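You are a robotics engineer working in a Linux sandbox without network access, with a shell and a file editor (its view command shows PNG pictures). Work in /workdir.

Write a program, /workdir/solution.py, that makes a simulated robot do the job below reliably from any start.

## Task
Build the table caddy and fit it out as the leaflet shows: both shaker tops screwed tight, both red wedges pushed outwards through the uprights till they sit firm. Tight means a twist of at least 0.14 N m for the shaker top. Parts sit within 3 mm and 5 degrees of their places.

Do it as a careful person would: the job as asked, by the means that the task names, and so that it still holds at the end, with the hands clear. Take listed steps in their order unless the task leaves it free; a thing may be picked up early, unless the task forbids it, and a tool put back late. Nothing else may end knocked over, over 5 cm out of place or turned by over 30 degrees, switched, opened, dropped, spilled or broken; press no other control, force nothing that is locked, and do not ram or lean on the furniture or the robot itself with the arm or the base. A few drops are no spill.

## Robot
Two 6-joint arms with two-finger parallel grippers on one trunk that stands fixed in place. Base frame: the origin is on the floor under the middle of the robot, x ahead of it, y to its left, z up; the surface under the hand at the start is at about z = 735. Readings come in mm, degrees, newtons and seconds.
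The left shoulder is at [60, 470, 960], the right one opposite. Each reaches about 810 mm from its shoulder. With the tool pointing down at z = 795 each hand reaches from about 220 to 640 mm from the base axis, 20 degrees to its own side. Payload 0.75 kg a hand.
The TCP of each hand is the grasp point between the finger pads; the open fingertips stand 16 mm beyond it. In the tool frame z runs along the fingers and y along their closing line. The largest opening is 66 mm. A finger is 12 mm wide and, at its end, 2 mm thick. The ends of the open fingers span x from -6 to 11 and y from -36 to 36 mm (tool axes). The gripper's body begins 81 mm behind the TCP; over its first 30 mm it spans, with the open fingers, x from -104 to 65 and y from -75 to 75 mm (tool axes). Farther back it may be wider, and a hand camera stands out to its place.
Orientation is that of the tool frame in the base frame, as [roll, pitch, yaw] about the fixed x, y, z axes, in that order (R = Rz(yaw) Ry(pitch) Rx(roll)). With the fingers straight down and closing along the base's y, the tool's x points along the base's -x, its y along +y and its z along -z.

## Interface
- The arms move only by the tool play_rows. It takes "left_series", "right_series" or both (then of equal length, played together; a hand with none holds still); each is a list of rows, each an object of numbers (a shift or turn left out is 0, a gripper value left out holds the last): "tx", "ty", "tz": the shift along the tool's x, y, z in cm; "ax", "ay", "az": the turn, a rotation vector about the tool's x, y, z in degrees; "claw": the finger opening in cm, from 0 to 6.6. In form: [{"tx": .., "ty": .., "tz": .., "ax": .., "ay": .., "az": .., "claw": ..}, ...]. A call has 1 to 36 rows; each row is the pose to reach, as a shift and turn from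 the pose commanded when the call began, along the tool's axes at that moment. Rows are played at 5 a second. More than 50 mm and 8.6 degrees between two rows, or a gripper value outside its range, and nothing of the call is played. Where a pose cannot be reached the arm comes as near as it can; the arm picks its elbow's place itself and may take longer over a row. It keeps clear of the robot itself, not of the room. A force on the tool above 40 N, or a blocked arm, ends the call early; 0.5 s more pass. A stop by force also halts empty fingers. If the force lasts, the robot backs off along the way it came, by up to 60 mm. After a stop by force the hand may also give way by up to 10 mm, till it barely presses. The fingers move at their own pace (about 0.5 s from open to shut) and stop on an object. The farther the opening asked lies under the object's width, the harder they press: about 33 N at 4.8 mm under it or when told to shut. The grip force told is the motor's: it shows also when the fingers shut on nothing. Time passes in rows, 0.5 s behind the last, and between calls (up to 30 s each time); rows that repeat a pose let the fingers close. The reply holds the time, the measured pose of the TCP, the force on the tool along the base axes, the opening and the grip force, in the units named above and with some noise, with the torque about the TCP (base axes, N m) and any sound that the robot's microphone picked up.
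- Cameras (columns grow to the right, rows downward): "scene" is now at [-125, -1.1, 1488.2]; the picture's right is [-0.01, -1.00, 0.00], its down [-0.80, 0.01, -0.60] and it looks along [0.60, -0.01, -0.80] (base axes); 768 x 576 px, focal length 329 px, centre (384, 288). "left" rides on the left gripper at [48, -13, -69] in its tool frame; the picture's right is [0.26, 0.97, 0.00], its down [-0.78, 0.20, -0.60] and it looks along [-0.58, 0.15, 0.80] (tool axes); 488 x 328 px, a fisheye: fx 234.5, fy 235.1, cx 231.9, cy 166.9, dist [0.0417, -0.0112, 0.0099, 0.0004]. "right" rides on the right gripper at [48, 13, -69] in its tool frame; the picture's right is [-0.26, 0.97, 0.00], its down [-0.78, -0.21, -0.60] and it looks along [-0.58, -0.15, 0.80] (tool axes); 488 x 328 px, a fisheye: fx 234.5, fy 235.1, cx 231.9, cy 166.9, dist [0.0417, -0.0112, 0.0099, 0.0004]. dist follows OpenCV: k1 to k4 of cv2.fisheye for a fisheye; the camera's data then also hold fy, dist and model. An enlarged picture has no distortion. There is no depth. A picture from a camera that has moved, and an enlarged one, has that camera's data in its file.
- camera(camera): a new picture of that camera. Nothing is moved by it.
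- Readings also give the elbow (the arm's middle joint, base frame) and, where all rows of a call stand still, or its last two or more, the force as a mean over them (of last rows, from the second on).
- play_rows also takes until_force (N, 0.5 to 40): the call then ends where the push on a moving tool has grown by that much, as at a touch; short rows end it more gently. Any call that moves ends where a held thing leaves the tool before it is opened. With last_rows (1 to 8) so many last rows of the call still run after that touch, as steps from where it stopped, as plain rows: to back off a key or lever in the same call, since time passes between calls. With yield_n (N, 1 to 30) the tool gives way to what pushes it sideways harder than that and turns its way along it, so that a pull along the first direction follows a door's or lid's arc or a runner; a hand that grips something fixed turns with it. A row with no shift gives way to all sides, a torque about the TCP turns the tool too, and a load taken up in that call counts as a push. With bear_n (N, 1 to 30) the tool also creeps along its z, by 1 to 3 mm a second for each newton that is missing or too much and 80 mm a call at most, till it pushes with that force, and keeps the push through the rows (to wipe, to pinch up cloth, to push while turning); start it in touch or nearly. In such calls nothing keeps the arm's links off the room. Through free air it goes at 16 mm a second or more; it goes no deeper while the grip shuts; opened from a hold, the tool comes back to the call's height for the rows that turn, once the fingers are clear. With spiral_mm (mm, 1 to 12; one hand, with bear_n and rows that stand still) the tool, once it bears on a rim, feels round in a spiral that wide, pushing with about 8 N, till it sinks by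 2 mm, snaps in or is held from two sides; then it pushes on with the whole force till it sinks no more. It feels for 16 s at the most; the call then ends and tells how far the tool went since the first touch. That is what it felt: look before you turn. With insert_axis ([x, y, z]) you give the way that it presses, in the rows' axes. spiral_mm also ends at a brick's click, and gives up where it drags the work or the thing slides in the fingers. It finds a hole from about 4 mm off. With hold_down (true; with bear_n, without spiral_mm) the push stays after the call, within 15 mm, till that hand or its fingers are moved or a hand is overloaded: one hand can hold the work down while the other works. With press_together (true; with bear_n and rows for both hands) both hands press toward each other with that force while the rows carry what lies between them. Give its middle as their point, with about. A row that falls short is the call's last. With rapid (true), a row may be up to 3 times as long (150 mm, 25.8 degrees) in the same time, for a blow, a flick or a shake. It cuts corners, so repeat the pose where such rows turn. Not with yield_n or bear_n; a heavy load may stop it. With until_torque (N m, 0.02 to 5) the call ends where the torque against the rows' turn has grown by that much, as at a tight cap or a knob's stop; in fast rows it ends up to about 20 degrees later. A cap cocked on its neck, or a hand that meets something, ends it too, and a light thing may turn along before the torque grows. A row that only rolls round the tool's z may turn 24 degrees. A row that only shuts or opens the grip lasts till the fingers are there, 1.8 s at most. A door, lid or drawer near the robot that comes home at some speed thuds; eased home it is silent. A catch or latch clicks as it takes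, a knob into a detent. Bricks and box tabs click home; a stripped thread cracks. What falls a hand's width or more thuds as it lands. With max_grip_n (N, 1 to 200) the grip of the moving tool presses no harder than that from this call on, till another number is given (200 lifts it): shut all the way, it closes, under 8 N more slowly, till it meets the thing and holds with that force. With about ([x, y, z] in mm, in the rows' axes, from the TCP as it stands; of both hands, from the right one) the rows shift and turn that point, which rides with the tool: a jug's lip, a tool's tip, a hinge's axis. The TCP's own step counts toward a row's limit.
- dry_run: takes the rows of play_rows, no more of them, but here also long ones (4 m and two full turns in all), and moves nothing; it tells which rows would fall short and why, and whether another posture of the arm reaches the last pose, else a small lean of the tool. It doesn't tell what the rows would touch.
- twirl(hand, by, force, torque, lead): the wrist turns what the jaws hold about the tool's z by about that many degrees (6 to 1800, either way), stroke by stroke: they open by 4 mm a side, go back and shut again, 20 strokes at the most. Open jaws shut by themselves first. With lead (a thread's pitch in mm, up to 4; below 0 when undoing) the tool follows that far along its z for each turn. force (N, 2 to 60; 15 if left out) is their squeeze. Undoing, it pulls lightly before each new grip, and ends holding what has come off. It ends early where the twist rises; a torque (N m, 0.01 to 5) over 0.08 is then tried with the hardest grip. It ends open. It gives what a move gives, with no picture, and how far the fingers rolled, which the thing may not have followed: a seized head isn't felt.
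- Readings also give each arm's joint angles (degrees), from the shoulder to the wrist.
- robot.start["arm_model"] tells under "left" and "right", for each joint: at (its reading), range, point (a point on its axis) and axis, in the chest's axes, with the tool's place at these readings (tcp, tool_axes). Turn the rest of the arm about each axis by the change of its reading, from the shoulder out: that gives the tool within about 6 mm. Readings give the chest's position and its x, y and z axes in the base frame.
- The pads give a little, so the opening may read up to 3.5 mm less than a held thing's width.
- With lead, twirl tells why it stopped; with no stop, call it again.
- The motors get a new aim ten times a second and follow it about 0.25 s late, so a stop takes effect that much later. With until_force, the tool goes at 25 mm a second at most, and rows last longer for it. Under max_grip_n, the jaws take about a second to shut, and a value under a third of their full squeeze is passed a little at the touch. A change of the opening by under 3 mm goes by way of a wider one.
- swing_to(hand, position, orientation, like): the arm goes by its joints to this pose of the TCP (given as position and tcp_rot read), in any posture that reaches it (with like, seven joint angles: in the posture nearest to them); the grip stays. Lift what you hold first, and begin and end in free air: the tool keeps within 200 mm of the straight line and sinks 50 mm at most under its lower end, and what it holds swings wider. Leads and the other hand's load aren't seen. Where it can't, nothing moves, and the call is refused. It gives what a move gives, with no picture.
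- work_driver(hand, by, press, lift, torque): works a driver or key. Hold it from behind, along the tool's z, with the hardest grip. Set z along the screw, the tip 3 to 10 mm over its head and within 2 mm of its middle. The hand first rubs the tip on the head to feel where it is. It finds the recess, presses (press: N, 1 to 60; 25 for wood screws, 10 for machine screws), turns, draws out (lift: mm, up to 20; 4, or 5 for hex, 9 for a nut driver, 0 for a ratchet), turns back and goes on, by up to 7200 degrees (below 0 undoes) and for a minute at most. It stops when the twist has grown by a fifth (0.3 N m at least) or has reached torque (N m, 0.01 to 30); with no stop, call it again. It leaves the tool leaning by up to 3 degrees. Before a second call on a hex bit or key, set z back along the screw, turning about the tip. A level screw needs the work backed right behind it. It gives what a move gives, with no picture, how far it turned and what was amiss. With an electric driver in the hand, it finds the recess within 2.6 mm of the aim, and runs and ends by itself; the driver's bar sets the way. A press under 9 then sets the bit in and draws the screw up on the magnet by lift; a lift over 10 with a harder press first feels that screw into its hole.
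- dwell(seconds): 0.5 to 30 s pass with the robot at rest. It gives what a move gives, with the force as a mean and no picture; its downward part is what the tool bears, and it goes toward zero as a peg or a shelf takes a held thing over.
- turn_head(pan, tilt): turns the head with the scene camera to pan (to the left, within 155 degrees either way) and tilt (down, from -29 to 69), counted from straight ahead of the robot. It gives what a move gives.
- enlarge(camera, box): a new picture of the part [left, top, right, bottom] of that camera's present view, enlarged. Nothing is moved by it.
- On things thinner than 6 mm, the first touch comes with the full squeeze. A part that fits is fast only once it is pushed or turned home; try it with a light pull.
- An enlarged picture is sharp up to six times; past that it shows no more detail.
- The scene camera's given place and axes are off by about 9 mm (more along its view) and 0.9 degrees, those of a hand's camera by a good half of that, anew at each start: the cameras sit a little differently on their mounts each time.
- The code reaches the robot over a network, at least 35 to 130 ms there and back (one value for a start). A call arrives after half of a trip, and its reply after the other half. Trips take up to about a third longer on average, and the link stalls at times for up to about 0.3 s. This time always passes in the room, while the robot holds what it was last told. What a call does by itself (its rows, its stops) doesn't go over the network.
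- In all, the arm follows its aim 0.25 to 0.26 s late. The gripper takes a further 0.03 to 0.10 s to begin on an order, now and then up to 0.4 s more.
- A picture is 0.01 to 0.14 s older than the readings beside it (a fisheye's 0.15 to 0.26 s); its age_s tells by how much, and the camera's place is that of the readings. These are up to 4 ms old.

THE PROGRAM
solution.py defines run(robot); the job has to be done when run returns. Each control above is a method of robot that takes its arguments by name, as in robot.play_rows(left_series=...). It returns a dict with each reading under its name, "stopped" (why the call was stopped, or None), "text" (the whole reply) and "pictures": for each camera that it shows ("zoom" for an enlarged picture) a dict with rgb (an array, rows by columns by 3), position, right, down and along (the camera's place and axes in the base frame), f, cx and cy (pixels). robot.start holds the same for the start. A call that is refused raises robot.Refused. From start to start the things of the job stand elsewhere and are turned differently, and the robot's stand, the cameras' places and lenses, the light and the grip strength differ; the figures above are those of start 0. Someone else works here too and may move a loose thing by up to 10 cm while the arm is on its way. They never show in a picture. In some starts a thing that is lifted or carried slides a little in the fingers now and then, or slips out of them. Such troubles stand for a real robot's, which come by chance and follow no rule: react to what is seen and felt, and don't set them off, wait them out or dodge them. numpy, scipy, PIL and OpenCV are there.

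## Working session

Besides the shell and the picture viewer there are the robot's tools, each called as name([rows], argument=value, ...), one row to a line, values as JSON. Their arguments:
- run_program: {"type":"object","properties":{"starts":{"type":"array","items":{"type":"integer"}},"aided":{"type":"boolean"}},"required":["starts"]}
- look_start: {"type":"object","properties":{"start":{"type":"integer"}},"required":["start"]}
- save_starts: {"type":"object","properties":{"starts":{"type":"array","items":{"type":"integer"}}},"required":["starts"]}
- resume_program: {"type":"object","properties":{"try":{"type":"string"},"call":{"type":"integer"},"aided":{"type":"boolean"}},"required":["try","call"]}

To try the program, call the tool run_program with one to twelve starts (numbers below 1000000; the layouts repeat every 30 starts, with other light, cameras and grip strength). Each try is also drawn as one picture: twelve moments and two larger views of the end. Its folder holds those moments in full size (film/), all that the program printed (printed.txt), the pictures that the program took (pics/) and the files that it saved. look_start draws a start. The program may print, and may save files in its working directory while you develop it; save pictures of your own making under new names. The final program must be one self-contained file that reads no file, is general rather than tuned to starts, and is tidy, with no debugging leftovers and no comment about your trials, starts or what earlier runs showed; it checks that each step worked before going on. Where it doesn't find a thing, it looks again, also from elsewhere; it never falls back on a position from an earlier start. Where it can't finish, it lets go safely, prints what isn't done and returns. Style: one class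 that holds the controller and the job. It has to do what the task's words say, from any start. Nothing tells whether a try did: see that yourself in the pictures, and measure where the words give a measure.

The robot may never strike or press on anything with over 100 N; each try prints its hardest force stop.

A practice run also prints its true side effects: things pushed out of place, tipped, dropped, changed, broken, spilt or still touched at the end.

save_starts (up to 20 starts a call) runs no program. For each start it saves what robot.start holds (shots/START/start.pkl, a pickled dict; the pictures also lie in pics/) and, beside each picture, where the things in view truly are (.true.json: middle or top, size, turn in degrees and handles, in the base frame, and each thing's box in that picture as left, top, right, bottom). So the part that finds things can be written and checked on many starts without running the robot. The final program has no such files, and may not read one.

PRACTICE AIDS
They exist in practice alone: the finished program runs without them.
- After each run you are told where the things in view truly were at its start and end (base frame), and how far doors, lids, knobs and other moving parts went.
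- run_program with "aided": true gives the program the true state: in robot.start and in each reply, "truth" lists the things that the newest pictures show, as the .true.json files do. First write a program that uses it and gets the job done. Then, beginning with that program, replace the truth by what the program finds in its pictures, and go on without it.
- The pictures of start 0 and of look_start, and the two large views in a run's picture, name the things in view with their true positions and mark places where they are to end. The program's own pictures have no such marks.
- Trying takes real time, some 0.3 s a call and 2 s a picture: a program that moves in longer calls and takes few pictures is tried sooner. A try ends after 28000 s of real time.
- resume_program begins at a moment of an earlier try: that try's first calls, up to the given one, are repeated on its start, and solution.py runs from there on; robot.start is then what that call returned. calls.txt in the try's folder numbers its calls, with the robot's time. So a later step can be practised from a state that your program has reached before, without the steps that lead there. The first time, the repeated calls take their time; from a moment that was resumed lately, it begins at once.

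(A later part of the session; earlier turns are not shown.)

```bash
cd /workdir && cat src/f_find.py src/h_handle.py
```

```text
# ---------------------------------------------------------------- finding parts

def silhouettes(view, camera, bodies):
    """Which pixels the (shape, pose) pairs cover."""
    mask = np.zeros(view.size[::-1], np.uint8)
    for shape, place in bodies:
        for hull in shape.hulls:
            ahead = local(camera, apply(place, hull))
            if (ahead[:, 2] > 8).sum() > 2:
                pixels = np.clip(project(view, ahead[ahead[:, 2] > 8]), -9000, 9000)
                cv2.fillConvexPoly(mask, cv2.convexHull(np.rint(pixels).astype(np.int32)), 1)
    return mask > 0


def likeness(view, kind):
    """For each pixel, from 0 to 1, how well it has the colour of that kind of part."""
    return 1 / (1 + (((view.tint - kind.colour[0]) / kind.colour[1]) ** 2).sum(2) ** 2)


def colour_share(view, camera, kind, place, blockers):
    """How well the part's visible pixels have its colour, and what share of it is visible."""
    whole = silhouettes(view, camera, [(kind.shape, place)])
    shown = whole & ~silhouettes(view, camera, blockers)
    framed = in_picture(view, project(view, local(camera, apply(place, kind.shape.corners)))).mean()
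    return likeness(view, kind)[shown].sum() / (shown.sum() + 1), framed * shown.sum() / (whole.sum() + 1)


def planar(states):
    """Poses from rows of x, y, z and the turn about z."""
    states = np.asarray(states, float)
    poses = np.zeros(states.shape[:-1] + (4, 4)) + np.eye(4)
    poses[..., 0, 0] = poses[..., 1, 1] = np.cos(states[..., 3])
    poses[..., 1, 0] = np.sin(states[..., 3])
    poses[..., 0, 1] = -poses[..., 1, 0]
    poses[..., :3, 3] = states[..., :3]
    return poses


def on_level(view, camera, pixels, z):
    """The points at that height which the pixels of an undistorted picture show."""
    rays = np.c_[(pixels - view.centre) / view.focal, np.ones(len(pixels))] @ camera[:3, :3].T
    return camera[:3, 3] + rays * ((z - camera[2, 3]) / np.minimum(rays[:, 2:], -1e-3))


def outlines_round(shape, rest, across, above, random, sides=16):
    """A sample of the visible edges (points, and points further along) from each side."""
    samples = []
    for angle in np.arange(sides) * 2 * np.pi / sides:
        points, directions, weights = outline(shape, local(rest, [across * np.cos(angle), across * np.sin(angle), above]))
        chosen = random.choice(len(points), 120, p=weights ** 3 / (weights ** 3).sum())
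        samples.append(apply(rest, np.vstack([points[chosen], points[chosen] + directions[chosen]])))
    return np.array(samples)


def propose(view, camera, kind, rest, known, level, allowed):
    """(score, pose) pairs at which a part lying so explains a patch of its colour and its edges."""
    random, radius = np.random.default_rng(0), kind.shape.radius
    like, middle, eye = likeness(view, kind), apply(rest, kind.shape.centre), camera[:3, 3]
    patches = cv2.erode(((like > 0.55) & ~known).astype(np.uint8), np.ones((3, 3)))
    seeds = on_level(view, camera, np.argwhere(patches)[:, ::-1], level + middle[2])
    seeds = seeds[allowed(seeds)]
    seeds = seeds[np.unique(np.rint(seeds[:, :2] * 5 / radius) @ [1, 1e4], return_index=True)[1]]
    if not len(seeds):
        return []
    body = apply(rest, random.choice(kind.beads[:, :3], 60)) - middle
    half = np.abs(body).max(0)
    body = middle + np.vstack([body * (1 - np.minimum(2 / half, 0.5)), body * (1.08 + 5 / half)])
    inside, outside = np.where(known, 0.5, like), np.where(known, 0.6, like)
    sight = np.median(eye - seeds, axis=0)
    edges = outlines_round(kind.shape, rest, norm(sight[:2]), sight[2], random)

    def scores(states, blur=None):
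        poses = inverse(camera) @ planar(states)
        pixels = project(view, carried(poses, body))
        shown = in_picture(view, pixels, 0)
        u, v = np.moveaxis(np.clip(np.rint(pixels), 0, view.size - 1).astype(int), -1, 0)
        score = (np.where(shown, inside[v, u], 0.4)[:, :60].mean(1)
                 - 0.6 * np.where(shown, outside[v, u], 0.6)[:, 60:].mean(1))
        if blur:
            bearing = np.arctan2(eye[1] - states[:, 1], eye[0] - states[:, 0]) - states[:, 3]
            seen = edges[np.rint(bearing / (2 * np.pi) * len(edges)).astype(int) % len(edges)]
            pixels, further = np.split(project(view, seen @ poses[:, :3, :3].swapaxes(1, 2) + poses[:, None, :3, 3]), 2, 1)
            scale = max(1.5, blur * view.focal[0] / norm(sight))
            score = 0.6 * score + edge_nearness(view, pixels, (further - pixels)[..., ::-1] * [1, -1], scale).mean(1)
        return score

    states = np.c_[random.choice(seeds[:, :2], 2500), np.full(2500, level), random.uniform(-np.pi, np.pi, 2500)]
    score = scores(states)
    states = states[np.argsort(-score)[:min(500, 1 + (score > 0.15).sum())]]
    score = scores(states, 0.08 * radius)
    for stage, size in enumerate(0.22 * 0.68 ** np.arange(9)):
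        states = states[np.argsort(-score)[:50 - 4 * stage]]
        steps = random.standard_normal((len(states), 14, 4)) * size * [radius, radius, 0, 1.5]
        steps[:, 0] = 0
        tried = states[:, None] + steps
        score = scores(tried.reshape(-1, 4), 0.35 * size * radius).reshape(len(states), -1)
        states, score = tried[np.arange(len(states)), score.argmax(1)], score.max(1)
    found = []
    for k in np.argsort(-score):
        place = planar(states[k]) @ rest
        if score[k] > 0.45 and not any(alike(kind, place, other, 0.3 * radius, 15) for _, other in found):
            found.append((score[k], place))
    return found


def nearest_turn(kind, place, like):
    """Of the poses in which the part looks the same, the one turned most like the given one."""
    twins = place @ kind.turns
    return twins[np.einsum("nij,ij->n", twins[:, :3, :3], like[:3, :3]).argmax()]


def misfit(kind, first, second):
    """Distance of the centres and angle in degrees between two poses of a part."""
    distance = norm(apply(first, kind.shape.centre) - apply(second, kind.shape.centre))
    if kind.symmetry > 4:
        return distance, lean(inverse(first) @ second)
    return distance, gap(nearest_turn(kind, first, second), second)[1]


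def alike(kind, first, second, mm, degrees):
    distance, angle = misfit(kind, first, second)
    return distance < mm and angle < degrees



    # ------------------------------------------------------------ handling

    def grasp_costs(self, arm, thing, place, rise, more):
        """The cost of each grasp on each like turn of a part at that place; infinite where it is of no use."""
        kind = thing.kind
        tools = place @ kind.turns @ kind.grasps[:, None]
        costs = np.full(tools.shape[:2], np.inf)
        grasps, turns = np.nonzero(tools[..., 2, 2] < 0.1)
        tools = tools[grasps, turns]
        stages = np.array([tools @ shift(0, 0, -back) for back in (0, 20, kind.stand_off)] + [shift(0, 0, rise) @ tools])
        joints = self.solve(arm, stages)
        spare = leeway(joints).min(0)
        cost = (kind.costs[grasps] + (np.arccos(np.clip(-tools[:, 2, 2], -1, 1)) / 0.5) ** 2
                + np.maximum(12 - spare, 0) / 6)
        usable = np.flatnonzero((spare > 0) & (np.ptp(joints, axis=0).max(1) < 1.3))
        obstacles = [*self.bodies(thing), *more, (BENCH.shape, self.table.pose)]
        for postures in joints:
            fingers, rest = (clearance(beads, obstacles, 16).min(1)
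                             for beads in self.arm_beads(arm, postures[usable], kind.openings[grasps[usable]]))
            cost[usable] += np.maximum(5 - fingers, 0) / 2 + (16 - rest) / 8
            usable = usable[(fingers > 1) & (rest > 4)]
        costs[grasps[usable], turns[usable]] = cost[usable]
        return costs

    def options(self, thing, place, rise=LIFT, more=()):
        return np.array([self.grasp_costs(arm, thing, place, rise, more) for arm in self.arms.values()])

    def best_plan(self, thing, picks, place, sets):
        """The cheapest arm and grasp that serve both to pick the part and to set it at that place, if any."""
        total = picks.min(2) + sets.min(2)
        side, grasp = np.unravel_index(total.argmin(), total.shape)
        if np.isinf(total[side, grasp]):
            return None
        turns = thing.kind.turns
        return Record(arm=list(self.arms.values())[side], grasp=grasp, cost=total[side, grasp],
                      turn=turns[picks[side, grasp].argmin()], place=place @ turns[sets[side, grasp].argmin()])

    def views_of(self, point, radius, arm=None):
        return [self.photograph(camera, point, radius) for camera in ["scene"] + ([arm.hand] if arm else [])]

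    def sight(self, thing, arm=None, doubt=None):
        """Measures a standing part anew; tells whether it is still about where it was."""
        views = self.views_of(centre_of(thing), thing.kind.shape.radius + (45 if arm else 15), arm)
        result = self.measure(views, [(thing, lying_doubt(thing, 3) if doubt is None else doubt)], arm)
        if result.things[0].match < 0.7 or result.things[0].count < 25:
            return False
        self.accept(result, arm)
        return True

    def take_hold(self, thing, plan):
        arm, kind = plan.arm, thing.kind
        grasp = kind.grasps[plan.grasp]
        thing.pose = thing.pose @ plan.turn
        self.park(*[other for other in self.arms.values() if other is not arm])
        arm.opening = kind.openings[plan.grasp]
        self.travel(arm, thing.pose @ grasp @ shift(0, 0, -kind.stand_off), arm.opening)
        if not self.sight(thing, arm):
            raise RuntimeError(f"the {kind.name} is not where it was")
        self.settle(arm, thing.pose @ grasp @ shift(0, 0, -19))
        self.glide(arm, thing.pose @ grasp, 8, free=False)
        self.set_opening(arm, 0)
        if not -4.5 < arm.width - kind.widths[plan.grasp] < 2.5:
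            raise RuntimeError(f"the {kind.name} was missed")
        arm.load, arm.grip = thing, inverse(self.tool(arm)) @ thing.pose

    def grip_doubt(self, arm):
        return np.kron(np.eye(2), self.tool(arm)[:3, :3]) @ IN_HAND

    def sight_load(self, arm, *others):
        """Measures how the held part sits in the fingers, along with the (thing, doubt) pairs."""
        views = self.views_of(centre_of(arm.load), arm.load.kind.shape.radius + 50, arm)
        result = self.measure(views, [(arm.load, self.grip_doubt(arm)), *others], arm)
        if result.things[0].match < 0.62:
            raise RuntimeError(f"the {arm.load.kind.name} is not seen in the fingers")
        self.accept(result, arm)

    def pick(self, thing, plan, rise):
        self.take_hold(thing, plan)
        self.glide(plan.arm, shift(0, 0, rise) @ self.tool(plan.arm), 10)
        thing.seat = None
        self.sight_load(plan.arm)

    def release(self, arm):
        thing, arm.load = arm.load, None
        self.set_opening(arm, arm.opening)
        self.glide(arm, self.tool(arm) @ shift(0, 0, -thing.kind.stand_off))

    def caddy_doubts(self):
        return [(thing, lying_doubt(thing, 1.5) if thing.kind is BASE else spread([0.5, 0.5, 0.2], 0.5))
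                for thing in self.things if thing.kind is BASE or thing.seat is not None]

    def lower(self, arm, ground, seat, entries):
        def tool_at(height):
            return ground.pose @ shift(0, 0, height) @ seat @ inverse(arm.grip)

        others = self.caddy_doubts() if ground is self.base else []
        self.travel(arm, tool_at(max([0, *entries]) + LIFT))
        self.sight_load(arm, *others)
        for entry in entries:
            self.settle(arm, tool_at(entry + 5), arm.grip[:3, 3])
            self.sight_load(arm, *others)
            self.settle(arm, tool_at(entry + 3), arm.grip[:3, 3])
            self.glide(arm, tool_at(entry - 8), 4, free=False)
        self.glide(arm, tool_at(-2), 10, free=False)
        self.sight_load(arm, *others)

    def carry(self, thing, plan, ground, entries=()):
        self.pick(thing, plan, LIFT)
        self.lower(plan.arm, ground, inverse(ground.pose) @ plan.place, entries)
        self.release(plan.arm)

    def seat_options(self, thing, step, station):
        return self.options(thing, station @ step.seat, step.entries[0] + LIFT)

    def spots(self, thing, rest, hands):
        """Free places on the table for a part lying so, the handiest for those pairs of arms first."""
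        spots = self.table.pose @ planar(self.random.uniform([-350, -640, 0, 0], [100, 640, 0, 2 * np.pi], (3000, 4))) @ rest
        spots = spots[self.on_table(carried(spots, thing.kind.shape.corners[::3]), 15).all(1)]
        room = clearance(carried(spots, thing.kind.beads), self.bodies(thing) + self.reserved, 70).min(1)
        centres = spots[:, :3] @ [*thing.kind.shape.centre, 1]
        costs = ((70 - room) / 15 + norm(centres - centre_of(thing)) / 300
                 + 2 * ~in_sight(centres, self.scene[:3, 3], self.bodies(thing) + self.reserved)
                 + sum((stretch(centres)[able].min(0) / 70) ** 2 for able in hands))
        order = [k for k in np.argsort(costs) if room[k] > 22]
        return zip(spots[order], costs[order])

    def set_aside(self, thing, wanted):
        """Moves a part to a free place from which one of the wanted grasps can take it."""
        picks, plans = self.options(thing, thing.pose), []
        if np.isinf(picks).all():
            raise RuntimeError(f"the {thing.kind.name} can't be grasped")
        hands = [np.isfinite(costs).any((1, 2)) for costs in (picks, wanted)]
        for spot, cost in itertools.islice(self.spots(thing, thing.kind.rests[0], hands), 150):
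            sets = self.options(thing, spot, more=self.reserved)
            plan, sequel = self.best_plan(thing, picks, spot, sets), self.best_plan(thing, sets, spot, wanted)
            if plan and sequel:
                plans.append((cost + plan.cost + sequel.cost, plan))
            if len(plans) == 10:
                break
        if not plans:
            raise RuntimeError(f"there is no place to set the {thing.kind.name} down")
        plan = min(plans, key=lambda pair: pair[0])[1]
        self.carry(thing, plan, self.table)
        self.sight(thing, plan.arm)

    # ------------------------------------------------------------ the steps

    def ways_to(self, station):
        """Ways along which the base can slide there, clear of all that has to stay."""
        stay = self.fixtures + [(thing.kind.shape, thing.pose) for kind in (PLATE, RACK) for thing in self.all_of(kind)]
        shares = np.linspace(0, 1, 9)
        for start in sorted(self.base.pose @ BASE.turns, key=lambda start: gap(start, station)[1]):
            twist = twist_between(start, station)
            for late, bow in itertools.product((1, 2.5, 0.4), (0, 30, -30, 60, -60)):
                way = np.array([shift(0, bow * np.sin(np.pi * share), 0)
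                                @ twisted(start, twist * share ** np.repeat([max(1 / late, 1), max(late, 1)], 3))
                                for share in shares])
                room = clearance(carried(way, BASE.beads), stay).min(1)
                if room.min() > min(10, room[0] - 1):
                    yield way

    def drags(self, way):
        """The grasp that takes the base farthest along the way, and the poses that it passes."""
        costs = np.cumsum([self.options(self.base, place, 0) for place in way], 0)
        tools = way[:, None, None] @ BASE.turns @ BASE.grasps[:, None]
        joints = np.stack([self.solve(arm, tools) for arm in self.arms.values()], 1)
        costs[1:][np.maximum.accumulate(np.abs(np.diff(joints, axis=0)).max(-1)) > 1] = np.inf
        count = np.isfinite(costs).any((1, 2, 3)).sum()
        side, grasp, end = np.unravel_index(costs[count - 1].argmin(), costs.shape[1:])
        return Record(arm=list(self.arms.values())[side], grasp=grasp, turn=BASE.turns[end],
                      way=way[:count] @ BASE.turns[end])

    def choose_station(self):
        """A way for the base to where the arms best reach its seats, with the round holes to the robot."""
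        stations = self.table.pose @ planar(list(itertools.product(
            range(-255, -190, 15), range(-200, 200, 10), [0], np.radians(range(-120, -65, 10)))))
        stations = stations[self.on_table(carried(stations, BASE.beads)[..., :3], 2).all(1)]
        costs = 0
        for step in STEPS:
            beyond = stretch((stations @ step.seat @ step.kind.grasps[0])[:, :3] @ [*FINGERTIP, 1])
            own = int(step.kind is not PLATE and step.kind is not HOLDER)
            costs = costs + (np.minimum(beyond[own], beyond[1 - own] + 120) / 60) ** 2 * (4 if step.kind is PLATE else 1)
        plate, = self.all_of(PLATE)
        picks = self.options(plate, plate.pose)
        for station in stations[np.argsort(costs)]:
            for way in itertools.islice(self.ways_to(station), 1):
                if self.best_plan(plate, picks, station, self.options(plate, shift(0, 0, 200) @ station, 70)):
                    return way
        raise RuntimeError("there is no place to build the caddy")

    def make_room(self, way):
        """Sets aside the parts that lie in the base's way, or that the caddy would hem in."""
        self.reserved = [(BASE.shape, place) for place in way] + [(step.kind.shape, way[-1] @ step.seat) for step in STEPS]
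        steps = {step.kind.name: step for step in STEPS[3:]}
        while True:
            near = [(clearance(carried(thing.pose[None], thing.kind.beads), self.reserved, 90).min(), thing)
                    for thing in self.things if thing.kind.name in steps]
            hindering = [thing for room, thing in near if room < 18 or room < 90 and
                         self.options(thing, thing.pose, more=self.reserved).min() > self.options(thing, thing.pose).min() + 5]
            if not hindering:
                return
            thing = min(hindering, key=lambda thing: self.options(thing, thing.pose).min())
            self.set_aside(thing, self.options(thing, shift(0, 0, 130) @ way[-1], 60))

    def drag_base(self, way):
        for _ in range(6):
            misses = [norm(self.base.pose[:3, 3] - place[:3, 3]) + 2.5 * misfit(BASE, self.base.pose, place)[1] for place in way]
            if misses[-1] < 12:
                self.base.pose = nearest_turn(BASE, self.base.pose, way[-1])
                return
            here = min(np.argmin(misses), len(way) - 2)
            self.base.pose = nearest_turn(BASE, self.base.pose, way[here])
            plan = self.drags(np.array([self.base.pose, *way[here + 1:]]))
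            if len(plan.way) < 2:
                break
            self.take_hold(self.base, plan)
            arm = plan.arm
            path = self.solve(arm, plan.way @ inverse(arm.grip))
            self.drive(arm, self.paced(arm, path, 8), free=False)
            self.release(arm)
            self.sight(self.base, None, lying_doubt(self.base, 12))
        raise RuntimeError("the base could not be drawn near")

    def install(self, step):
        things = [thing for thing in self.all_of(step.kind) if thing.seat is None]
        sets = self.seat_options(things[0], step, self.base.pose)
        for attempt in range(2):
            picks = [self.options(thing, thing.pose) for thing in things]
            plans = [(self.best_plan(thing, pick, self.base.pose @ step.seat, sets), thing) for thing, pick in zip(things, picks)]
            if any(plan for plan, _ in plans):
                break
            self.set_aside(things[np.argmin([pick.min() for pick in picks])], sets)
        plan, thing = min([pair for pair in plans if pair[0]], key=lambda pair: pair[0].cost)
        self.carry(thing, plan, self.base, step.entries)
        thing.seat = step.seat
        self.sight(thing, plan.arm, spread(2, 2))
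```

```bash
cd /workdir && cat build.py dev/spy.py dev/m3.py dev/m4.py dev/lib.py dev/fake.py show.sh
```

```text
import sys,glob,pickle
# build.py final | build.py main_file [run_dir call]
src=''.join(open(f).read() for f in sorted(glob.glob('/workdir/src/[a-y]_*.py')))
if sys.argv[1]=='final': src+=open('/workdir/src/z_run.py').read()
else:
    src+=open('/workdir/dev/spy.py').read()+open(sys.argv[1]).read()
    if len(sys.argv)>2: src+='\nSTATE=%r\n'%pickle.load(open(f'/workdir/runs/{sys.argv[2]}/log.pkl','rb'))['states'][int(sys.argv[3])]
compile(src,'solution.py','exec'); open('/workdir/solution.py','w').write(src)

# ================================================================ development harness
import time, pickle, traceback, os
np.set_printoptions(precision=2,suppress=True,linewidth=200)
KN={'caddy base':BASE,'pierced plate':PLATE,'handle bar':BAR,'dark upright':UPRIGHT,'lacquered holder':HOLDER,'red wedge':WEDGE,'spice shaker':SHAKER,'shaker top':TOP,'toothpick pot':POT}
ALLK={k.name:k for k in [*KN.values(),RACK,BENCH]}
U6=np.array([1,1,1,57.3,57.3,57.3])
class Counted:
    def __init__(s,r): s.r=r; s.n=0; s.start=r.start; s.Refused=r.Refused; s.truth=None; s.t=0; s.wall=0
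    def __getattr__(s,k):
        def f(**a):
            s.n+=1; t0=time.time(); r=getattr(s.r,k)(**a); s.wall+=time.time()-t0; s.t=r.get('t',s.t)
            if r.get('truth'): s.truth=r['truth']
            if r.get('stopped') or 'sound' in r['text'] or k=='twirl': print('  !!',s.n,k,r['stopped'],'|',' '.join(l for l in r['text'].split('\n') if not l.startswith(('left_','right_','chest','head','t:')))[:400])
            return r
        return f
class Spy(Caddy):
    verbose=False
    def __init__(s,robot):
        super().__init__(Counted(robot)); s.t0=time.time(); s.servo=[]; os.makedirs('dbg',exist_ok=True); s.states={}
    def log(s,*a): print('[%d %.0fs]'%(s.robot.n,s.robot.t),*a)
    def save(s):
        ix=lambda t:next((i for i,u in enumerate(s.things) if u is t),None)
        s.states[s.robot.n]=pickle.dumps(dict(things=[{**vars(t),'kind':t.kind.name} for t in s.things],arms={h:{**vars(a),'load':ix(a.load)} for h,a in s.arms.items()},
            lenses={k:dict(focal=v.focal,centre=v.centre,bend=v.bend,size=v.size) for k,v in s.lenses.items()},scene=s.scene,grey=s.grey,table=s.table.pose,fixtures=[p for _,p in s.fixtures[1:]]))
    def restore(s,b):
        d=pickle.loads(b); s.things=[Record(**{**vars(new_thing(None,None)),**t,'kind':ALLK[t['kind']]}) for t in d['things']]
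        for h,a in d['arms'].items(): s.arms[h]=Record(**{**vars(new_arm(h)),**a,'load':None if a['load'] is None else s.things[a['load']]})
        s.lenses={k:Record(**v) for k,v in d['lenses'].items()}; s.scene=d['scene']; s.grey=d['grey']; s.table.pose=d['table']; s.fixtures+=list(zip([BACK_OF_TABLE,BATTENS],d['fixtures']))
        s.base=(s.all_of(BASE)+[None])[0]
        if 'left_position' in s.robot.start: s.note(s.robot.start)
    def measure(s,views,doubts,arm=None,wide=True):
        t0=time.time(); r=super().measure(views,doubts,arm,wide)
        s.log('measure',[v.camera[0] for v in views],'m%.2f n%d s%.1f %.1fs'%(r.match,r.count,r.surprise,time.time()-t0),'tool %s'%(twist_between(r.tool.start,r.tool.pose)*U6).round(1) if arm else '',
              *['| %s m%.2f n%d %s'%(e.thing.kind.name,e.match,e.count,(twist_between(e.thing.pose,e.pose)*U6).round(1)) for e,(_,d) in zip(r.things,doubts) if d.shape[1] and e.count])
        ims=[]
        for v in views:
            im=v.rgb[:,:,::-1].copy()
            for g in r.sightings:
                if g.view is v and g.count:
                    for p,f in zip(project(v,local(g.camera.pose,apply(g.body.pose,g.points))),g.found): cv2.circle(im,(int(p[0]*16),int(p[1]*16)),12,(0,255,0) if f>0.5 else (255,0,255),-1,cv2.LINE_AA,4)
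            ims.append(np.pad(im,((0,576-len(im)),(0,0),(0,0))))
        cv2.imwrite('dbg/%04d.jpg'%s.robot.n,np.hstack(ims),[1,85])
        return r
    def detect(s,kind,*a,**k):
        t=super().detect(kind,*a,**k); s.log('detect',kind.name,t and (centre_of(t).round(1),round(heading(t.pose),1),round(lean(t.pose)))); return t
    def drive(s,arm,path,opening=None,free=True):
        q0=arm.joints; p0=arm.push.copy(); super().drive(arm,path,opening,free)
        e=twist_between(s.tool(arm,path[-1]),s.tool(arm))*U6
        s.servo.append(dict(n=s.robot.n,h=arm.hand,q0=q0,path=path,q=arm.joints,push=p0,way=arm.way.copy(),free=free,load=arm.load and arm.load.kind.name,F=s.reply[arm.hand+'_ft_force'],T=s.reply[arm.hand+'_ft_torque']))
        if s.verbose or not free: s.log('  drive',arm.hand[0],len(path),'' if free else 'contact','err',e.round(1),'dq',np.degrees(arm.joints-path[-1]),'F',s.reply[arm.hand+'_ft_force'],'T',s.reply[arm.hand+'_ft_torque'],'w',arm.width)
    def truths(s,only=''):
        T=s.robot.camera(camera='scene').get('truth') or []
        for t in T:
            if t['name']=='caddy base': s.tb=shift(*t['centre'][:2],t['foot_top_z'][0])@turn(Z,t['yaw']-180*(np.sin(np.radians(t['yaw']))>0))
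        if T: s.log('TRUTH base',s.tb[:3,3],round(heading(s.tb)),*['| %s %s z%s y%d t%s'%(t['name'].split()[-1],local(s.tb,t['centre'])[:2].round(1),t['foot_top_z'][0]-735,(t['yaw']-heading(s.tb)+180)%360-180,t['tilt']) for t in T if t['name']!='caddy base' and only in t['name'] and norm(local(s.tb,t['centre'])[:2])<140])
        s.log('SEEN',*['| %s %s t%.1f'%(t.kind.name.split()[-1],local(s.base.pose,t.pose[:3,3]).round(1),lean(t.pose)) for t in s.things if t.seat is not None and only in t.kind.name])
    def finish(s):
        s.log('wall %.0f robot %.0f'%(time.time()-s.t0,s.robot.wall)); pickle.dump(dict(servo=s.servo,states=s.states),open('log.pkl','wb')); print('\n'*3+' '*2500)
def traced(name):
    def f(s,*a,**k):
        s.save()
        s.log('>>',name,*[getattr(x,'hand',None) or getattr(x,'name',None) or x.kind.name for x in a if isinstance(x,Record) and (hasattr(x,'hand') or hasattr(x,'name') or hasattr(x,'kind'))])
        return getattr(Caddy,name)(s,*a,**k)
    if hasattr(Caddy,name): setattr(Spy,name,f)
for _n in 'survey calibrate pick set_aside put_down drag_base install lower release recover screw slide_wedge drive_wedge inspect find'.split(): traced(_n)
def run(robot):
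    s=Spy(robot)
    try:
        if 'STATE' in globals(): s.restore(STATE)
        main(s)
    except Exception: print(traceback.format_exc())
    s.save(); s.finish()
def main(s):
    s.survey(); s.base,=s.all_of(BASE)
    for arm in s.arms.values(): s.calibrate(arm); s.park(arm)
    way=s.choose_station(); s.log('station',way[-1][:3,3],heading(way[-1]))
    s.make_room(way); s.drag_base(way); s.reserved=s.reserved[len(way):]
    for st in STEPS[:8]: s.install(st); s.truths()
def main(s):
    s.note(s.robot.dwell(seconds=0.5)); s.truths()
    st=STEPS[9]; thing=min(s.all_of(TOP),key=lambda t:t.pose[0,3])
    plan=s.best_plan(thing,s.options(thing,thing.pose),s.base.pose@st.seat,s.seat_options(thing,st,s.base.pose)); arm=plan.arm
    sh=min(s.all_of(SHAKER),key=lambda t:norm(t.pose[:3,3]-plan.place[:3,3]))
    s.pick(thing,plan,30)
    at=lambda h:pose(plan.place,apply(sh.pose,[0,0,63+h]))@inverse(arm.grip)
    s.travel(arm,at(40)); s.sight_load(arm,*s.caddy_doubts()); s.settle(arm,at(16)); s.sight_load(arm,*s.caddy_doubts()); s.settle(arm,at(14))
    for h in (8,4,0,-4):
        s.glide(arm,at(h),4,free=False); s.log('h',h,local(sh.pose,thing.pose[:3,3]),np.degrees(arm.joints))
    s.sight_load(arm,*s.caddy_doubts()); s.truths('shaker'); s.save()
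    s.note(s.robot.twirl(hand=arm.hand,by=360,force=15,torque=0.2,lead=3)); print(s.reply['text']); s.truths('shaker')
import glob,pickle,sys,time
_src=''.join(open(_f).read() for _f in sorted(glob.glob('/workdir/src/[a-y]_*.py'))); open('/tmp/all.py','w').write(_src)
exec(compile(_src,'/tmp/all.py','exec'))
np.set_printoptions(precision=2,suppress=True,linewidth=170)
def draw(sightings,view=None,scale=1,crop=None):
    view=view or sightings[0].view
    im=cv2.resize(view.rgb[:,:,::-1],None,fx=scale,fy=scale,interpolation=cv2.INTER_CUBIC).copy()
    allp=[]
    for s in sightings:
        if s.view is not view or len(s.points)<=5: continue
        px=(project(view,local(s.camera.pose,apply(s.body.pose,s.points)))+0.5)*scale-0.5
        allp.append(px)
        fo=getattr(s,'found',None)
        if fo is None or len(fo)!=len(px): fo=np.ones(len(px))
        for p,f in zip(px,fo):
            cv2.circle(im,(int(p[0]*16),int(p[1]*16)),12,(0,255,0) if f>0.5 else (255,0,255),-1,cv2.LINE_AA,4)
    if crop and allp:
        a=np.vstack(allp); lo=np.maximum(a.min(0)-crop,0).astype(int); hi=(a.max(0)+crop).astype(int)
        im=im[lo[1]:hi[1],lo[0]:hi[0]]
    return im
def grid(ims,cols,name='/workdir/pics/m.png'):
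    H=max(i.shape[0] for i in ims); W=max(i.shape[1] for i in ims); o=[]
    for i in ims:
        c=np.zeros((H,W,3),np.uint8); c[:i.shape[0],:i.shape[1]]=i; o.append(c)
    while len(o)%cols: o.append(o[0]*0)
    cv2.imwrite(name,np.vstack([np.hstack(o[r:r+cols]) for r in range(0,len(o),cols)]))
def tpose(t): return shift(t['centre'][0],t['centre'][1],t['foot_top_z'][0])@turn(Z,t['yaw'])
def fitdims(groups,makers,params,free,iters=4,sig=3.0,blurs=(1.2,0.8,0.7)):
    """groups: lists of sightings with .key ; makers[key](params)->shape. Gauss-Newton on dims with poses eliminated."""
    from scipy.spatial import cKDTree
    state=[]
    for g in groups:
        fr,n=link_frames(g)
        z=np.zeros(n)
        for f in fr:
            if f.doubt.shape[1] and f.carrier is None:
                D=f.pose@inverse(f.start); tw=np.r_[apply(D,f.pivot)-f.pivot,rotation_vector(D)]
                z[f.columns]=np.linalg.lstsq(f.doubt,tw,rcond=None)[0]
        state.append(z)
    p0=dict(params)
    for it in range(iters):
        sh={k:m(params) for k,m in makers.items()}
        dsh=[{k:m({**params,n:params[n]+1e-3}) for k,m in makers.items()} for n in free]
        H=np.eye(len(free))/sig**2; b=np.array([p0[n]-params[n] for n in free])/sig**2; ms=[]; Ks=[]
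        for gi,g in enumerate(groups):
            fr,n=link_frames(g); set_frames(fr,state[gi])
            for s in g:
                if getattr(s,'key',None) in sh: s.shape=sh[s.key]
                choose_edges(s)
            g=[s for s in g if len(s.points)>5]
            z,_=refine(g,fr,state[gi],blurs); state[gi]=z
            refine(g,fr,z,blurs[-1:]); set_frames(fr,z)
            A=np.zeros((n+len(free),)*2); A[:n,:n]=np.eye(n); c=np.r_[-z,np.zeros(len(free))]
            for s in g:
                px,nr,sl=linearise(s); rows=np.einsum('ni,nij->nj',nr,sl); J=np.zeros((len(px),len(free)))
                if getattr(s,'key',None) in sh:
                    eye=local(s.body.pose,s.camera.pose[:3,3])
                    def pts(x): return outline(Record(**{**vars(x),'pieces':[]}),eye)[0]
                    P=pts(s.shape); idx=cKDTree(P).query(s.points)[1]
                    for j,d in enumerate(dsh):
                        Q=pts(d[s.key])
                        if len(Q)!=len(P) or np.abs(Q-P).max()==0: continue
                        J[:,j]=((project(s.view,local(s.camera.pose,apply(s.body.pose,Q[idx])))-px)*nr).sum(1)*1e3
                R=np.c_[rows,J]; w=s.weights*s.found
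                A+=(R.T*w)@R; c+=R.T@(w*s.misses); ms.append(s.match)
            K=np.linalg.solve(A[:n,:n],A[:n,n:]) if n else np.zeros((0,len(free)))
            H+=A[n:,n:]-A[n:,:n]@K; b+=c[n:]-K.T@c[:n]; Ks.append(K)
        d=np.linalg.solve(H,b)
        for nme,x in zip(free,d): params[nme]+=x
        for gi,K in enumerate(Ks): state[gi]=state[gi]-K@d; set_frames(link_frames(groups[gi])[0],state[gi])
    sd=np.sqrt(np.diag(np.linalg.inv(H)))
    print('match %.2f'%np.mean(ms),' '.join('%s=%.2f(%.2f)'%(n,params[n],s) for n,s in zip(free,sd)))
def scatter(series,w=260,h=220):
    im=np.full((h,w,3),255,np.uint8); a=np.vstack([np.c_[x,y] for x,y in series]); lo=a.min(0)-1e-6; hi=a.max(0)+1e-6
    f=lambda x,y:(int(8+(x-lo[0])/(hi[0]-lo[0])*(w-16)),int(h-16-(y-lo[1])/(hi[1]-lo[1])*(h-30)))
    cv2.line(im,f(0,lo[1]),f(0,hi[1]),(200,)*3); cv2.line(im,f(lo[0],0),f(hi[0],0),(200,)*3); cv2.rectangle(im,(0,0),(w-1,h-1),(0,0,0))
    for k,(x,y) in enumerate(series):
        for p in zip(x,y): cv2.circle(im,f(*p),2,[(255,0,0),(0,160,0),(0,0,255),(200,0,200),(0,160,220),(0,0,0)][k%6],-1)
    cv2.putText(im,'x %.2f..%.2f y %.2f..%.2f'%(lo[0],hi[0],lo[1],hi[1]),(4,h-3),0,.4,(0,0,0))
    return im
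import json
KN={'caddy base':BASE,'pierced plate':PLATE,'handle bar':BAR,'dark upright':UPRIGHT,'lacquered holder':HOLDER,'red wedge':WEDGE,'spice shaker':SHAKER,'shaker top':TOP,'toothpick pot':POT}
def layout(n):
    import re
    blk=open('/workdir/tab.txt').read().split('== ')[1:]
    b=[x for x in blk if int(x.split()[0])==n][0]; out=[]
    for l in b.split('\n')[1:]:
        m=re.match(r'\s+([a-z ]+?)\s+(\[.*?\]) (\[.*?\]) (\S+) (\S+) (\[.*?\])',l)
        if m and m[1] in KN: c=eval(m[2]); out.append(new_thing(KN[m[1]],shift(c[0],c[1],eval(m[6])[0])@turn(Z,float(m[4]))))
    return out
def stage(c,n):
    c.things=layout(n); p=c.all_of(PLATE)[0].pose
    rack=new_thing(RACK,shift(p[0,3]+55,p[1,3]-550,TABLE)@turn(Z,-90)); c.things.append(rack)
    c.table.pose=rack.pose@turn(Z,90)@shift(40,250,0); c.fixtures+=[(BACK_OF_TABLE,c.table.pose),(BATTENS,p)]
    for a in c.arms.values():
        a.joints=c.solve(a,shift(300,700*SIDE[a.hand],1080)@DOWN); s=SIDE[a.hand]
        a.mount=camera_pose(dict(right=[0.26*s,.97,0],down=[-.78,.2*s,-.6],along=[-.58,.15*s,.8],position=[48,-13*s,-69]))
    c.scene=camera_pose(dict(right=[0,-1,0],down=[-.743,0,-.669],along=[.669,0,-.743],position=[-121,0,1494]))
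    c.base,=c.all_of(BASE)
    return c
ALLK={k.name:k for k in [*KN.values(),RACK,BENCH]}
def state(run,n,s=None):
    s=s or Caddy(None); S=pickle.load(open(f'/workdir/runs/{run}/log.pkl','rb'))['states']; d=pickle.loads(S[n if n in S else max(k for k in S if k<=n)])
    s.things=[Record(**{**vars(new_thing(None,None)),**t,'kind':ALLK[t['kind']]}) for t in d['things']]
    for h,a in d['arms'].items(): s.arms[h]=Record(**{**vars(new_arm(h)),**a,'load':None if a['load'] is None else s.things[a['load']]})
    s.lenses={k:Record(**v) for k,v in d['lenses'].items()}; s.scene=d['scene']; s.grey=d['grey']; s.table.pose=d['table']; s.fixtures+=list(zip([BACK_OF_TABLE,BATTENS],d['fixtures']))
    s.base,=s.all_of(BASE); return s
exec(open('/workdir/dev/lib.py').read())
import traceback
class Fake(Caddy):
    def drive(s,arm,path,opening=None,free=True):
        if opening is not None: arm.width=opening
        s.rows+=len(path); arm.joints=path[-1]
        if arm.load is not None: arm.load.pose=s.tool(arm)@arm.grip
    def set_opening(s,arm,o): arm.width=o if o else s.w
    def sight(s,*a,**k): return True
    def sight_load(s,*a,**k): return True
    def take_hold(s,t,plan):
        s.w=t.kind.widths[plan.grasp]; s.out.append('%s%s%d/%d'%(plan.arm.hand[0].upper(),t.kind.name.split()[-1][:3],plan.grasp//72,plan.grasp%36*10-180)); super().take_hold(t,plan)
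    def set_aside(s,*a): s.out.append('*'); super().set_aside(*a)
    def route(s,*a):
        r=super().route(*a)
        if r is None: s.out.append('!')
        return r
    def release(s,arm):
        t=arm.load; super().release(arm)
        if t.kind is not BASE: t.pose=shift(0,0,2)@t.pose
for n in eval(sys.argv[1]):
    c=stage(Fake(None),n); c.rows=0; c.out=[]; t0=time.time()
    try:
        way=c.choose_station(); c.out.append('(%d,%d,%d)'%(way[-1][0,3],way[-1][1,3],heading(way[-1])))
        c.make_room(way); c.drag_base(way); c.reserved=c.reserved[len(way):]
        for st in STEPS[:-2]: c.install(st)
    except Exception as e: c.out.append('\n   FAIL %r %s'%(e,[f.name for f in traceback.extract_tb(e.__traceback__)][1:]))
    print(n,' '.join(c.out).replace('* ','*').replace('0/','' ),c.rows,'%.0fs'%(time.time()-t0),flush=True)
#!/bin/bash
# show.sh run from to [width]
awk -v a=$2 -v b=$3 '/^\[[0-9]+ /{n=substr($1,2)+0} n>=a&&n<=b' runs/$1/printed.txt | grep -v '^ *$' | sed 's/dq \[[^]]*\]//; s/-0\. /0 /g; s/\. / /g; s/\[ */[/g; s/ *\]/]/g; s/ [0-9.]*s tool/ T/; s/ [0-9]*s\]/]/'"; s/', '//g; s/'//g" | tr -s ' ' | cut -c1-${4:-170}
```

```bash
cd /workdir && ls runs/014_start7 runs/015_start7 runs/015_start7/film | head -60; ./show.sh 015_start7 0 60 260 | tail -40
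```

```text
runs/014_start7:
calls.txt
dbg
film
film.png
log.pkl
pics
printed.txt
solution.py

runs/015_start7:
calls.txt
dbg
film
film.png
log.pkl
pics
printed.txt
solution.py

runs/015_start7/film:
00_0s.png
01_23s.png
02_76s.png
03_104s.png
04_159s.png
05_209s.png
06_289s.png
07_357s.png
08_491s.png
09_613s.png
10_706s.png
11_706s.png
[16] measure [sr] m0.91 n1453 s5.7 T [-0.3 0 0.1 0.2 -0.1 0] | shaker top m0.91 n153 [-0.2 -0.3 0.5 -0.3 -0.1 0] | upright m1.00 n53 [-0.9 0.2 0 0 -0.1 -1.7] | upright m0.90 n37 [0.1 -0.2 -0.2 0.1 0.8 -0.4] | holder m0.94 n81 [0.7 0.3 -0.6 0.3 0 -0.2] | holder
[20] measure [sr] m0.93 n1307 s3.6 T [0.2 -0.2 0.1 -0.1 0 0] | shaker top m0.90 n154 [0.2 -0.1 0.1 0.1 0 0] | upright m1.00 n40 [0.1 0 0 0 0 -1.4] | upright m0.99 n29 [0 0.2 0 0.2 -0.3 0.2] | holder m0.97 n32 [0.1 -0.5 0 -0.2 0.1 -0.1] | holder m0.99 n45 [-0.2
[25] drive r 5 contact err [-0.5 0.6 0.4 0 0.1 -0.1] F [0.2, -0.3, 2.3] T [-0.16, 0.07, -0.02] w 40.2
[25] h 8 [0.49 -0.61 71.36] [59.31 25.64 98.07 -4.68 52.82 -46.3]
[26] drive r 5 contact err [-0.3 0.8 3.9 0.1 -0.1 0.1] F [-1.4, -0.8, 12.9] T [-0.2, 0.42, -0.03] w 40.2
[26] h 4 [0.22 -0.88 70.89] [59.39 25.63 98.2 -4.9 52.52 -46.29]
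[27] drive r 5 contact err [0.5 1.1 7.5 0.1 -0.3 0.2] F [-3.1, -3.2, 15.3] T [-0.34, 0.45, -0.05] w 40.2
[27] h 0 [-0.57 -1.11 70.49] [59.39 25.7 98.18 -5.09 52.35 -46.28]
[28] drive r 6 contact err [1.5 2.6 11.2 0.9 -0.6 0.2] F [-4.3, -5.5, 22.0] T [-0.19, 0.19, -0.01] w 40.2
[28] h -4 [-1.71 -2.84 70.14] [59.28 25.58 98.47 -4.85 51.37 -46.56]
[30] measure [sr] m0.94 n1296 s6.9 T [-0.3 0.1 0 0 0 0] | shaker top m0.91 n152 [-0.4 -0.2 0.6 -1.6 1.2 0] | upright m1.00 n36 [0.1 0.4 -0.1 -0.1 -0.1 -1.1] | upright m0.91 n27 [0.4 0.1 0.2 -1.6 0 -0.2] | holder m0.97 n27 [0 0.8 0 -1 0 -0.8] | holder m0.98 n60
[31] TRUTH base [358 -43 735.] -90 | shaker [-67 -54.] z16.0 y-149 t0 | shaker [63 -54.] z16.0 y-37 t1 | top [62 -53.] z86.0 y-180 t1
[31] SEEN | shaker [-67 -55.3 17.4] t0.2 | shaker [63.7 -55.3 17.2] t1.0
 !! 32 twirl the force on the tool changed by as much as was asked; the commanded pose is now the measured one | stopped: the force on the tool changed by as much as was asked; the commanded pose is now the measured one fingers rolled: 104.0 strokes: 3
t: 705.6
left_position: [309.4, 682.4, 1079.5]
left_tcp_rot: [-175.9, 1.1, 179.9]
left_ft_force: [0.4, -0.1, 0.6]
left_ft_torque: [-0.03, 0.01, 0.02]
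left_gripper_width: 23.0
left_grasp_force: 0.0
left_joint angles: [-42.7, -4.7, 0.0, 91.9, 3.7, 94.8, -42.6]
left_elbow: [85.1, 493.2, 1264.1]
right_position: [298.6, -87.6, 850.7]
right_tcp_rot: [-179.0, 4.3, -152.7]
right_ft_force: [1.3, 0.3, 3.5]
right_ft_torque: [-0.23, -0.12, -0.01]
right_gripper_width: 65.8
right_grasp_force: 0.6
right_joint angles: [59.4, 25.5, 0.0, 95.6, -3.8, 55.8, 34.2]
right_elbow: [153.0, -312.2, 1205.1]
chest position: [-0.2, -0.3, 960.0]
chest axes: [[1.0, 0.0, 0.0001], [0.0, 1.0, 0.0], [-0.0001, 0.0, 1.0]]
head pan, tilt: [0.1, 48.0]
stopped: the force on the tool changed by as much as was asked; the commanded pose is now the measured one
fingers rolled: 104.0
strokes: 3
[33] TRUTH base [359 -48 735.] -93 | shaker [-62.1 -56.3] z16.0 y-149 t0 | shaker [69 -56.5] z16.0 y-95 t1 | top [69 -55.5] z85.0 y76 t1
[33] SEEN | shaker [-67 -55.3 17.4] t0.2 | shaker [63.7 -55.3 17.2] t1.0
[33] wall 73 robot 69
```

```bash
cd /workdir && sed -n 1,22p tab.txt; ls runs/014_start7/film
```

```text
== 0 cam [-1.2500e+02 -1.1000e+00  1.4882e+03] 329.4 (576, 768, 3) [-0.8, 52.8] L [345.5, 67.3, 1035.4] R [345.0, -235.2, 1093.9] chest [0.2, -0.0, 960.0] 234.5 231.9
    caddy base         [587.0, -60.0, 743.0] [256.0, 200.0, 16.0] -90.0 0 [735.0, 751.0] 
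    dark upright       [620.0, -340.0, 852.0] [12.0, 44.0, 228.0] -90.0 0 [738.0, 966.0] 
    dark upright       [620.0, -260.0, 852.0] [12.0, 44.0, 228.0] -90.0 0 [738.0, 966.0] 
    handle bar         [423.0, -51.0, 742.0] [270.0, 36.0, 14.0] -91.0 0 [735.0, 749.0] 
    lacquered holder   [399.0, 405.0, 794.0] [70.0, 70.0, 118.0] 159.0 0 [735.0, 853.0] 
    lacquered holder   [406.0, 280.0, 794.0] [70.0, 70.0, 118.0] 86.0 0 [735.0, 853.0] 
    pierced plate      [565.0, 250.0, 755.0] [256.0, 200.0, 8.0] -90.0 0 [751.0, 759.0] 
    red wedge          [406.0, -504.0, 743.0] [56.0, 10.0, 17.0] -125.0 0 [735.0, 752.0] 
    red wedge          [525.0, -382.0, 743.0] [56.0, 10.0, 17.0] 33.0 0 [735.0, 752.0] 
    shaker top         [369.0, -270.0, 743.0] [43.0, 43.0, 16.0] -23.0 0 [735.0, 751.0] 
    shaker top         [526.0, -270.0, 743.0] [43.0, 43.0, 16.0] 98.0 0 [735.0, 751.0] 
    spice shaker       [445.0, -294.0, 772.0] [42.0, 42.0, 74.0] 180.0 0 [735.0, 809.0] 
    spice shaker       [628.0, -562.0, 772.0] [42.0, 42.0, 74.0] -108.0 0 [735.0, 809.0] 
    toothpick pot      [428.0, -437.0, 766.0] [32.0, 32.0, 62.0] 24.0 0 [735.0, 797.0] 
== 1 cam [-133.6   20.7 1481.7] 394.6 (576, 768, 3) [15.8, 57.5] L [304.2, 179.7, 1069.4] R [285.0, -45.4, 1066.0] chest [0.1, 0.2, 959.9] 234.5 231.9
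    caddy base         [491.0, 106.0, 743.0] [256.0, 200.0, 16.0] -99.0 0 [735.0, 751.0] 
    dark upright       [570.0, -190.0, 852.0] [12.0, 44.0, 228.0] -90.0 0 [738.0, 966.0] 
    dark upright       [570.0, -110.0, 852.0] [12.0, 44.0, 228.0] -90.0 0 [738.0, 966.0] 
    handle bar         [335.0, 100.0, 742.0] [270.0, 36.0, 14.0] -90.0 0 [735.0, 749.0] 
    lacquered holder   [311.0, 373.0, 794.0] [70.0, 70.0, 118.0] -163.0 0 [735.0, 853.0] 
    lacquered holder   [335.0, 535.0, 794.0] [70.0, 70.0, 118.0] -79.0 0 [735.0, 853.0] 
00_0s.png
01_23s.png
02_76s.png
03_104s.png
04_143s.png
05_184s.png
06_259s.png
07_306s.png
08_364s.png
09_436s.png
10_566s.png
11_618s.png
```

View /workdir/runs/015_start7/dbg/0030.jpg

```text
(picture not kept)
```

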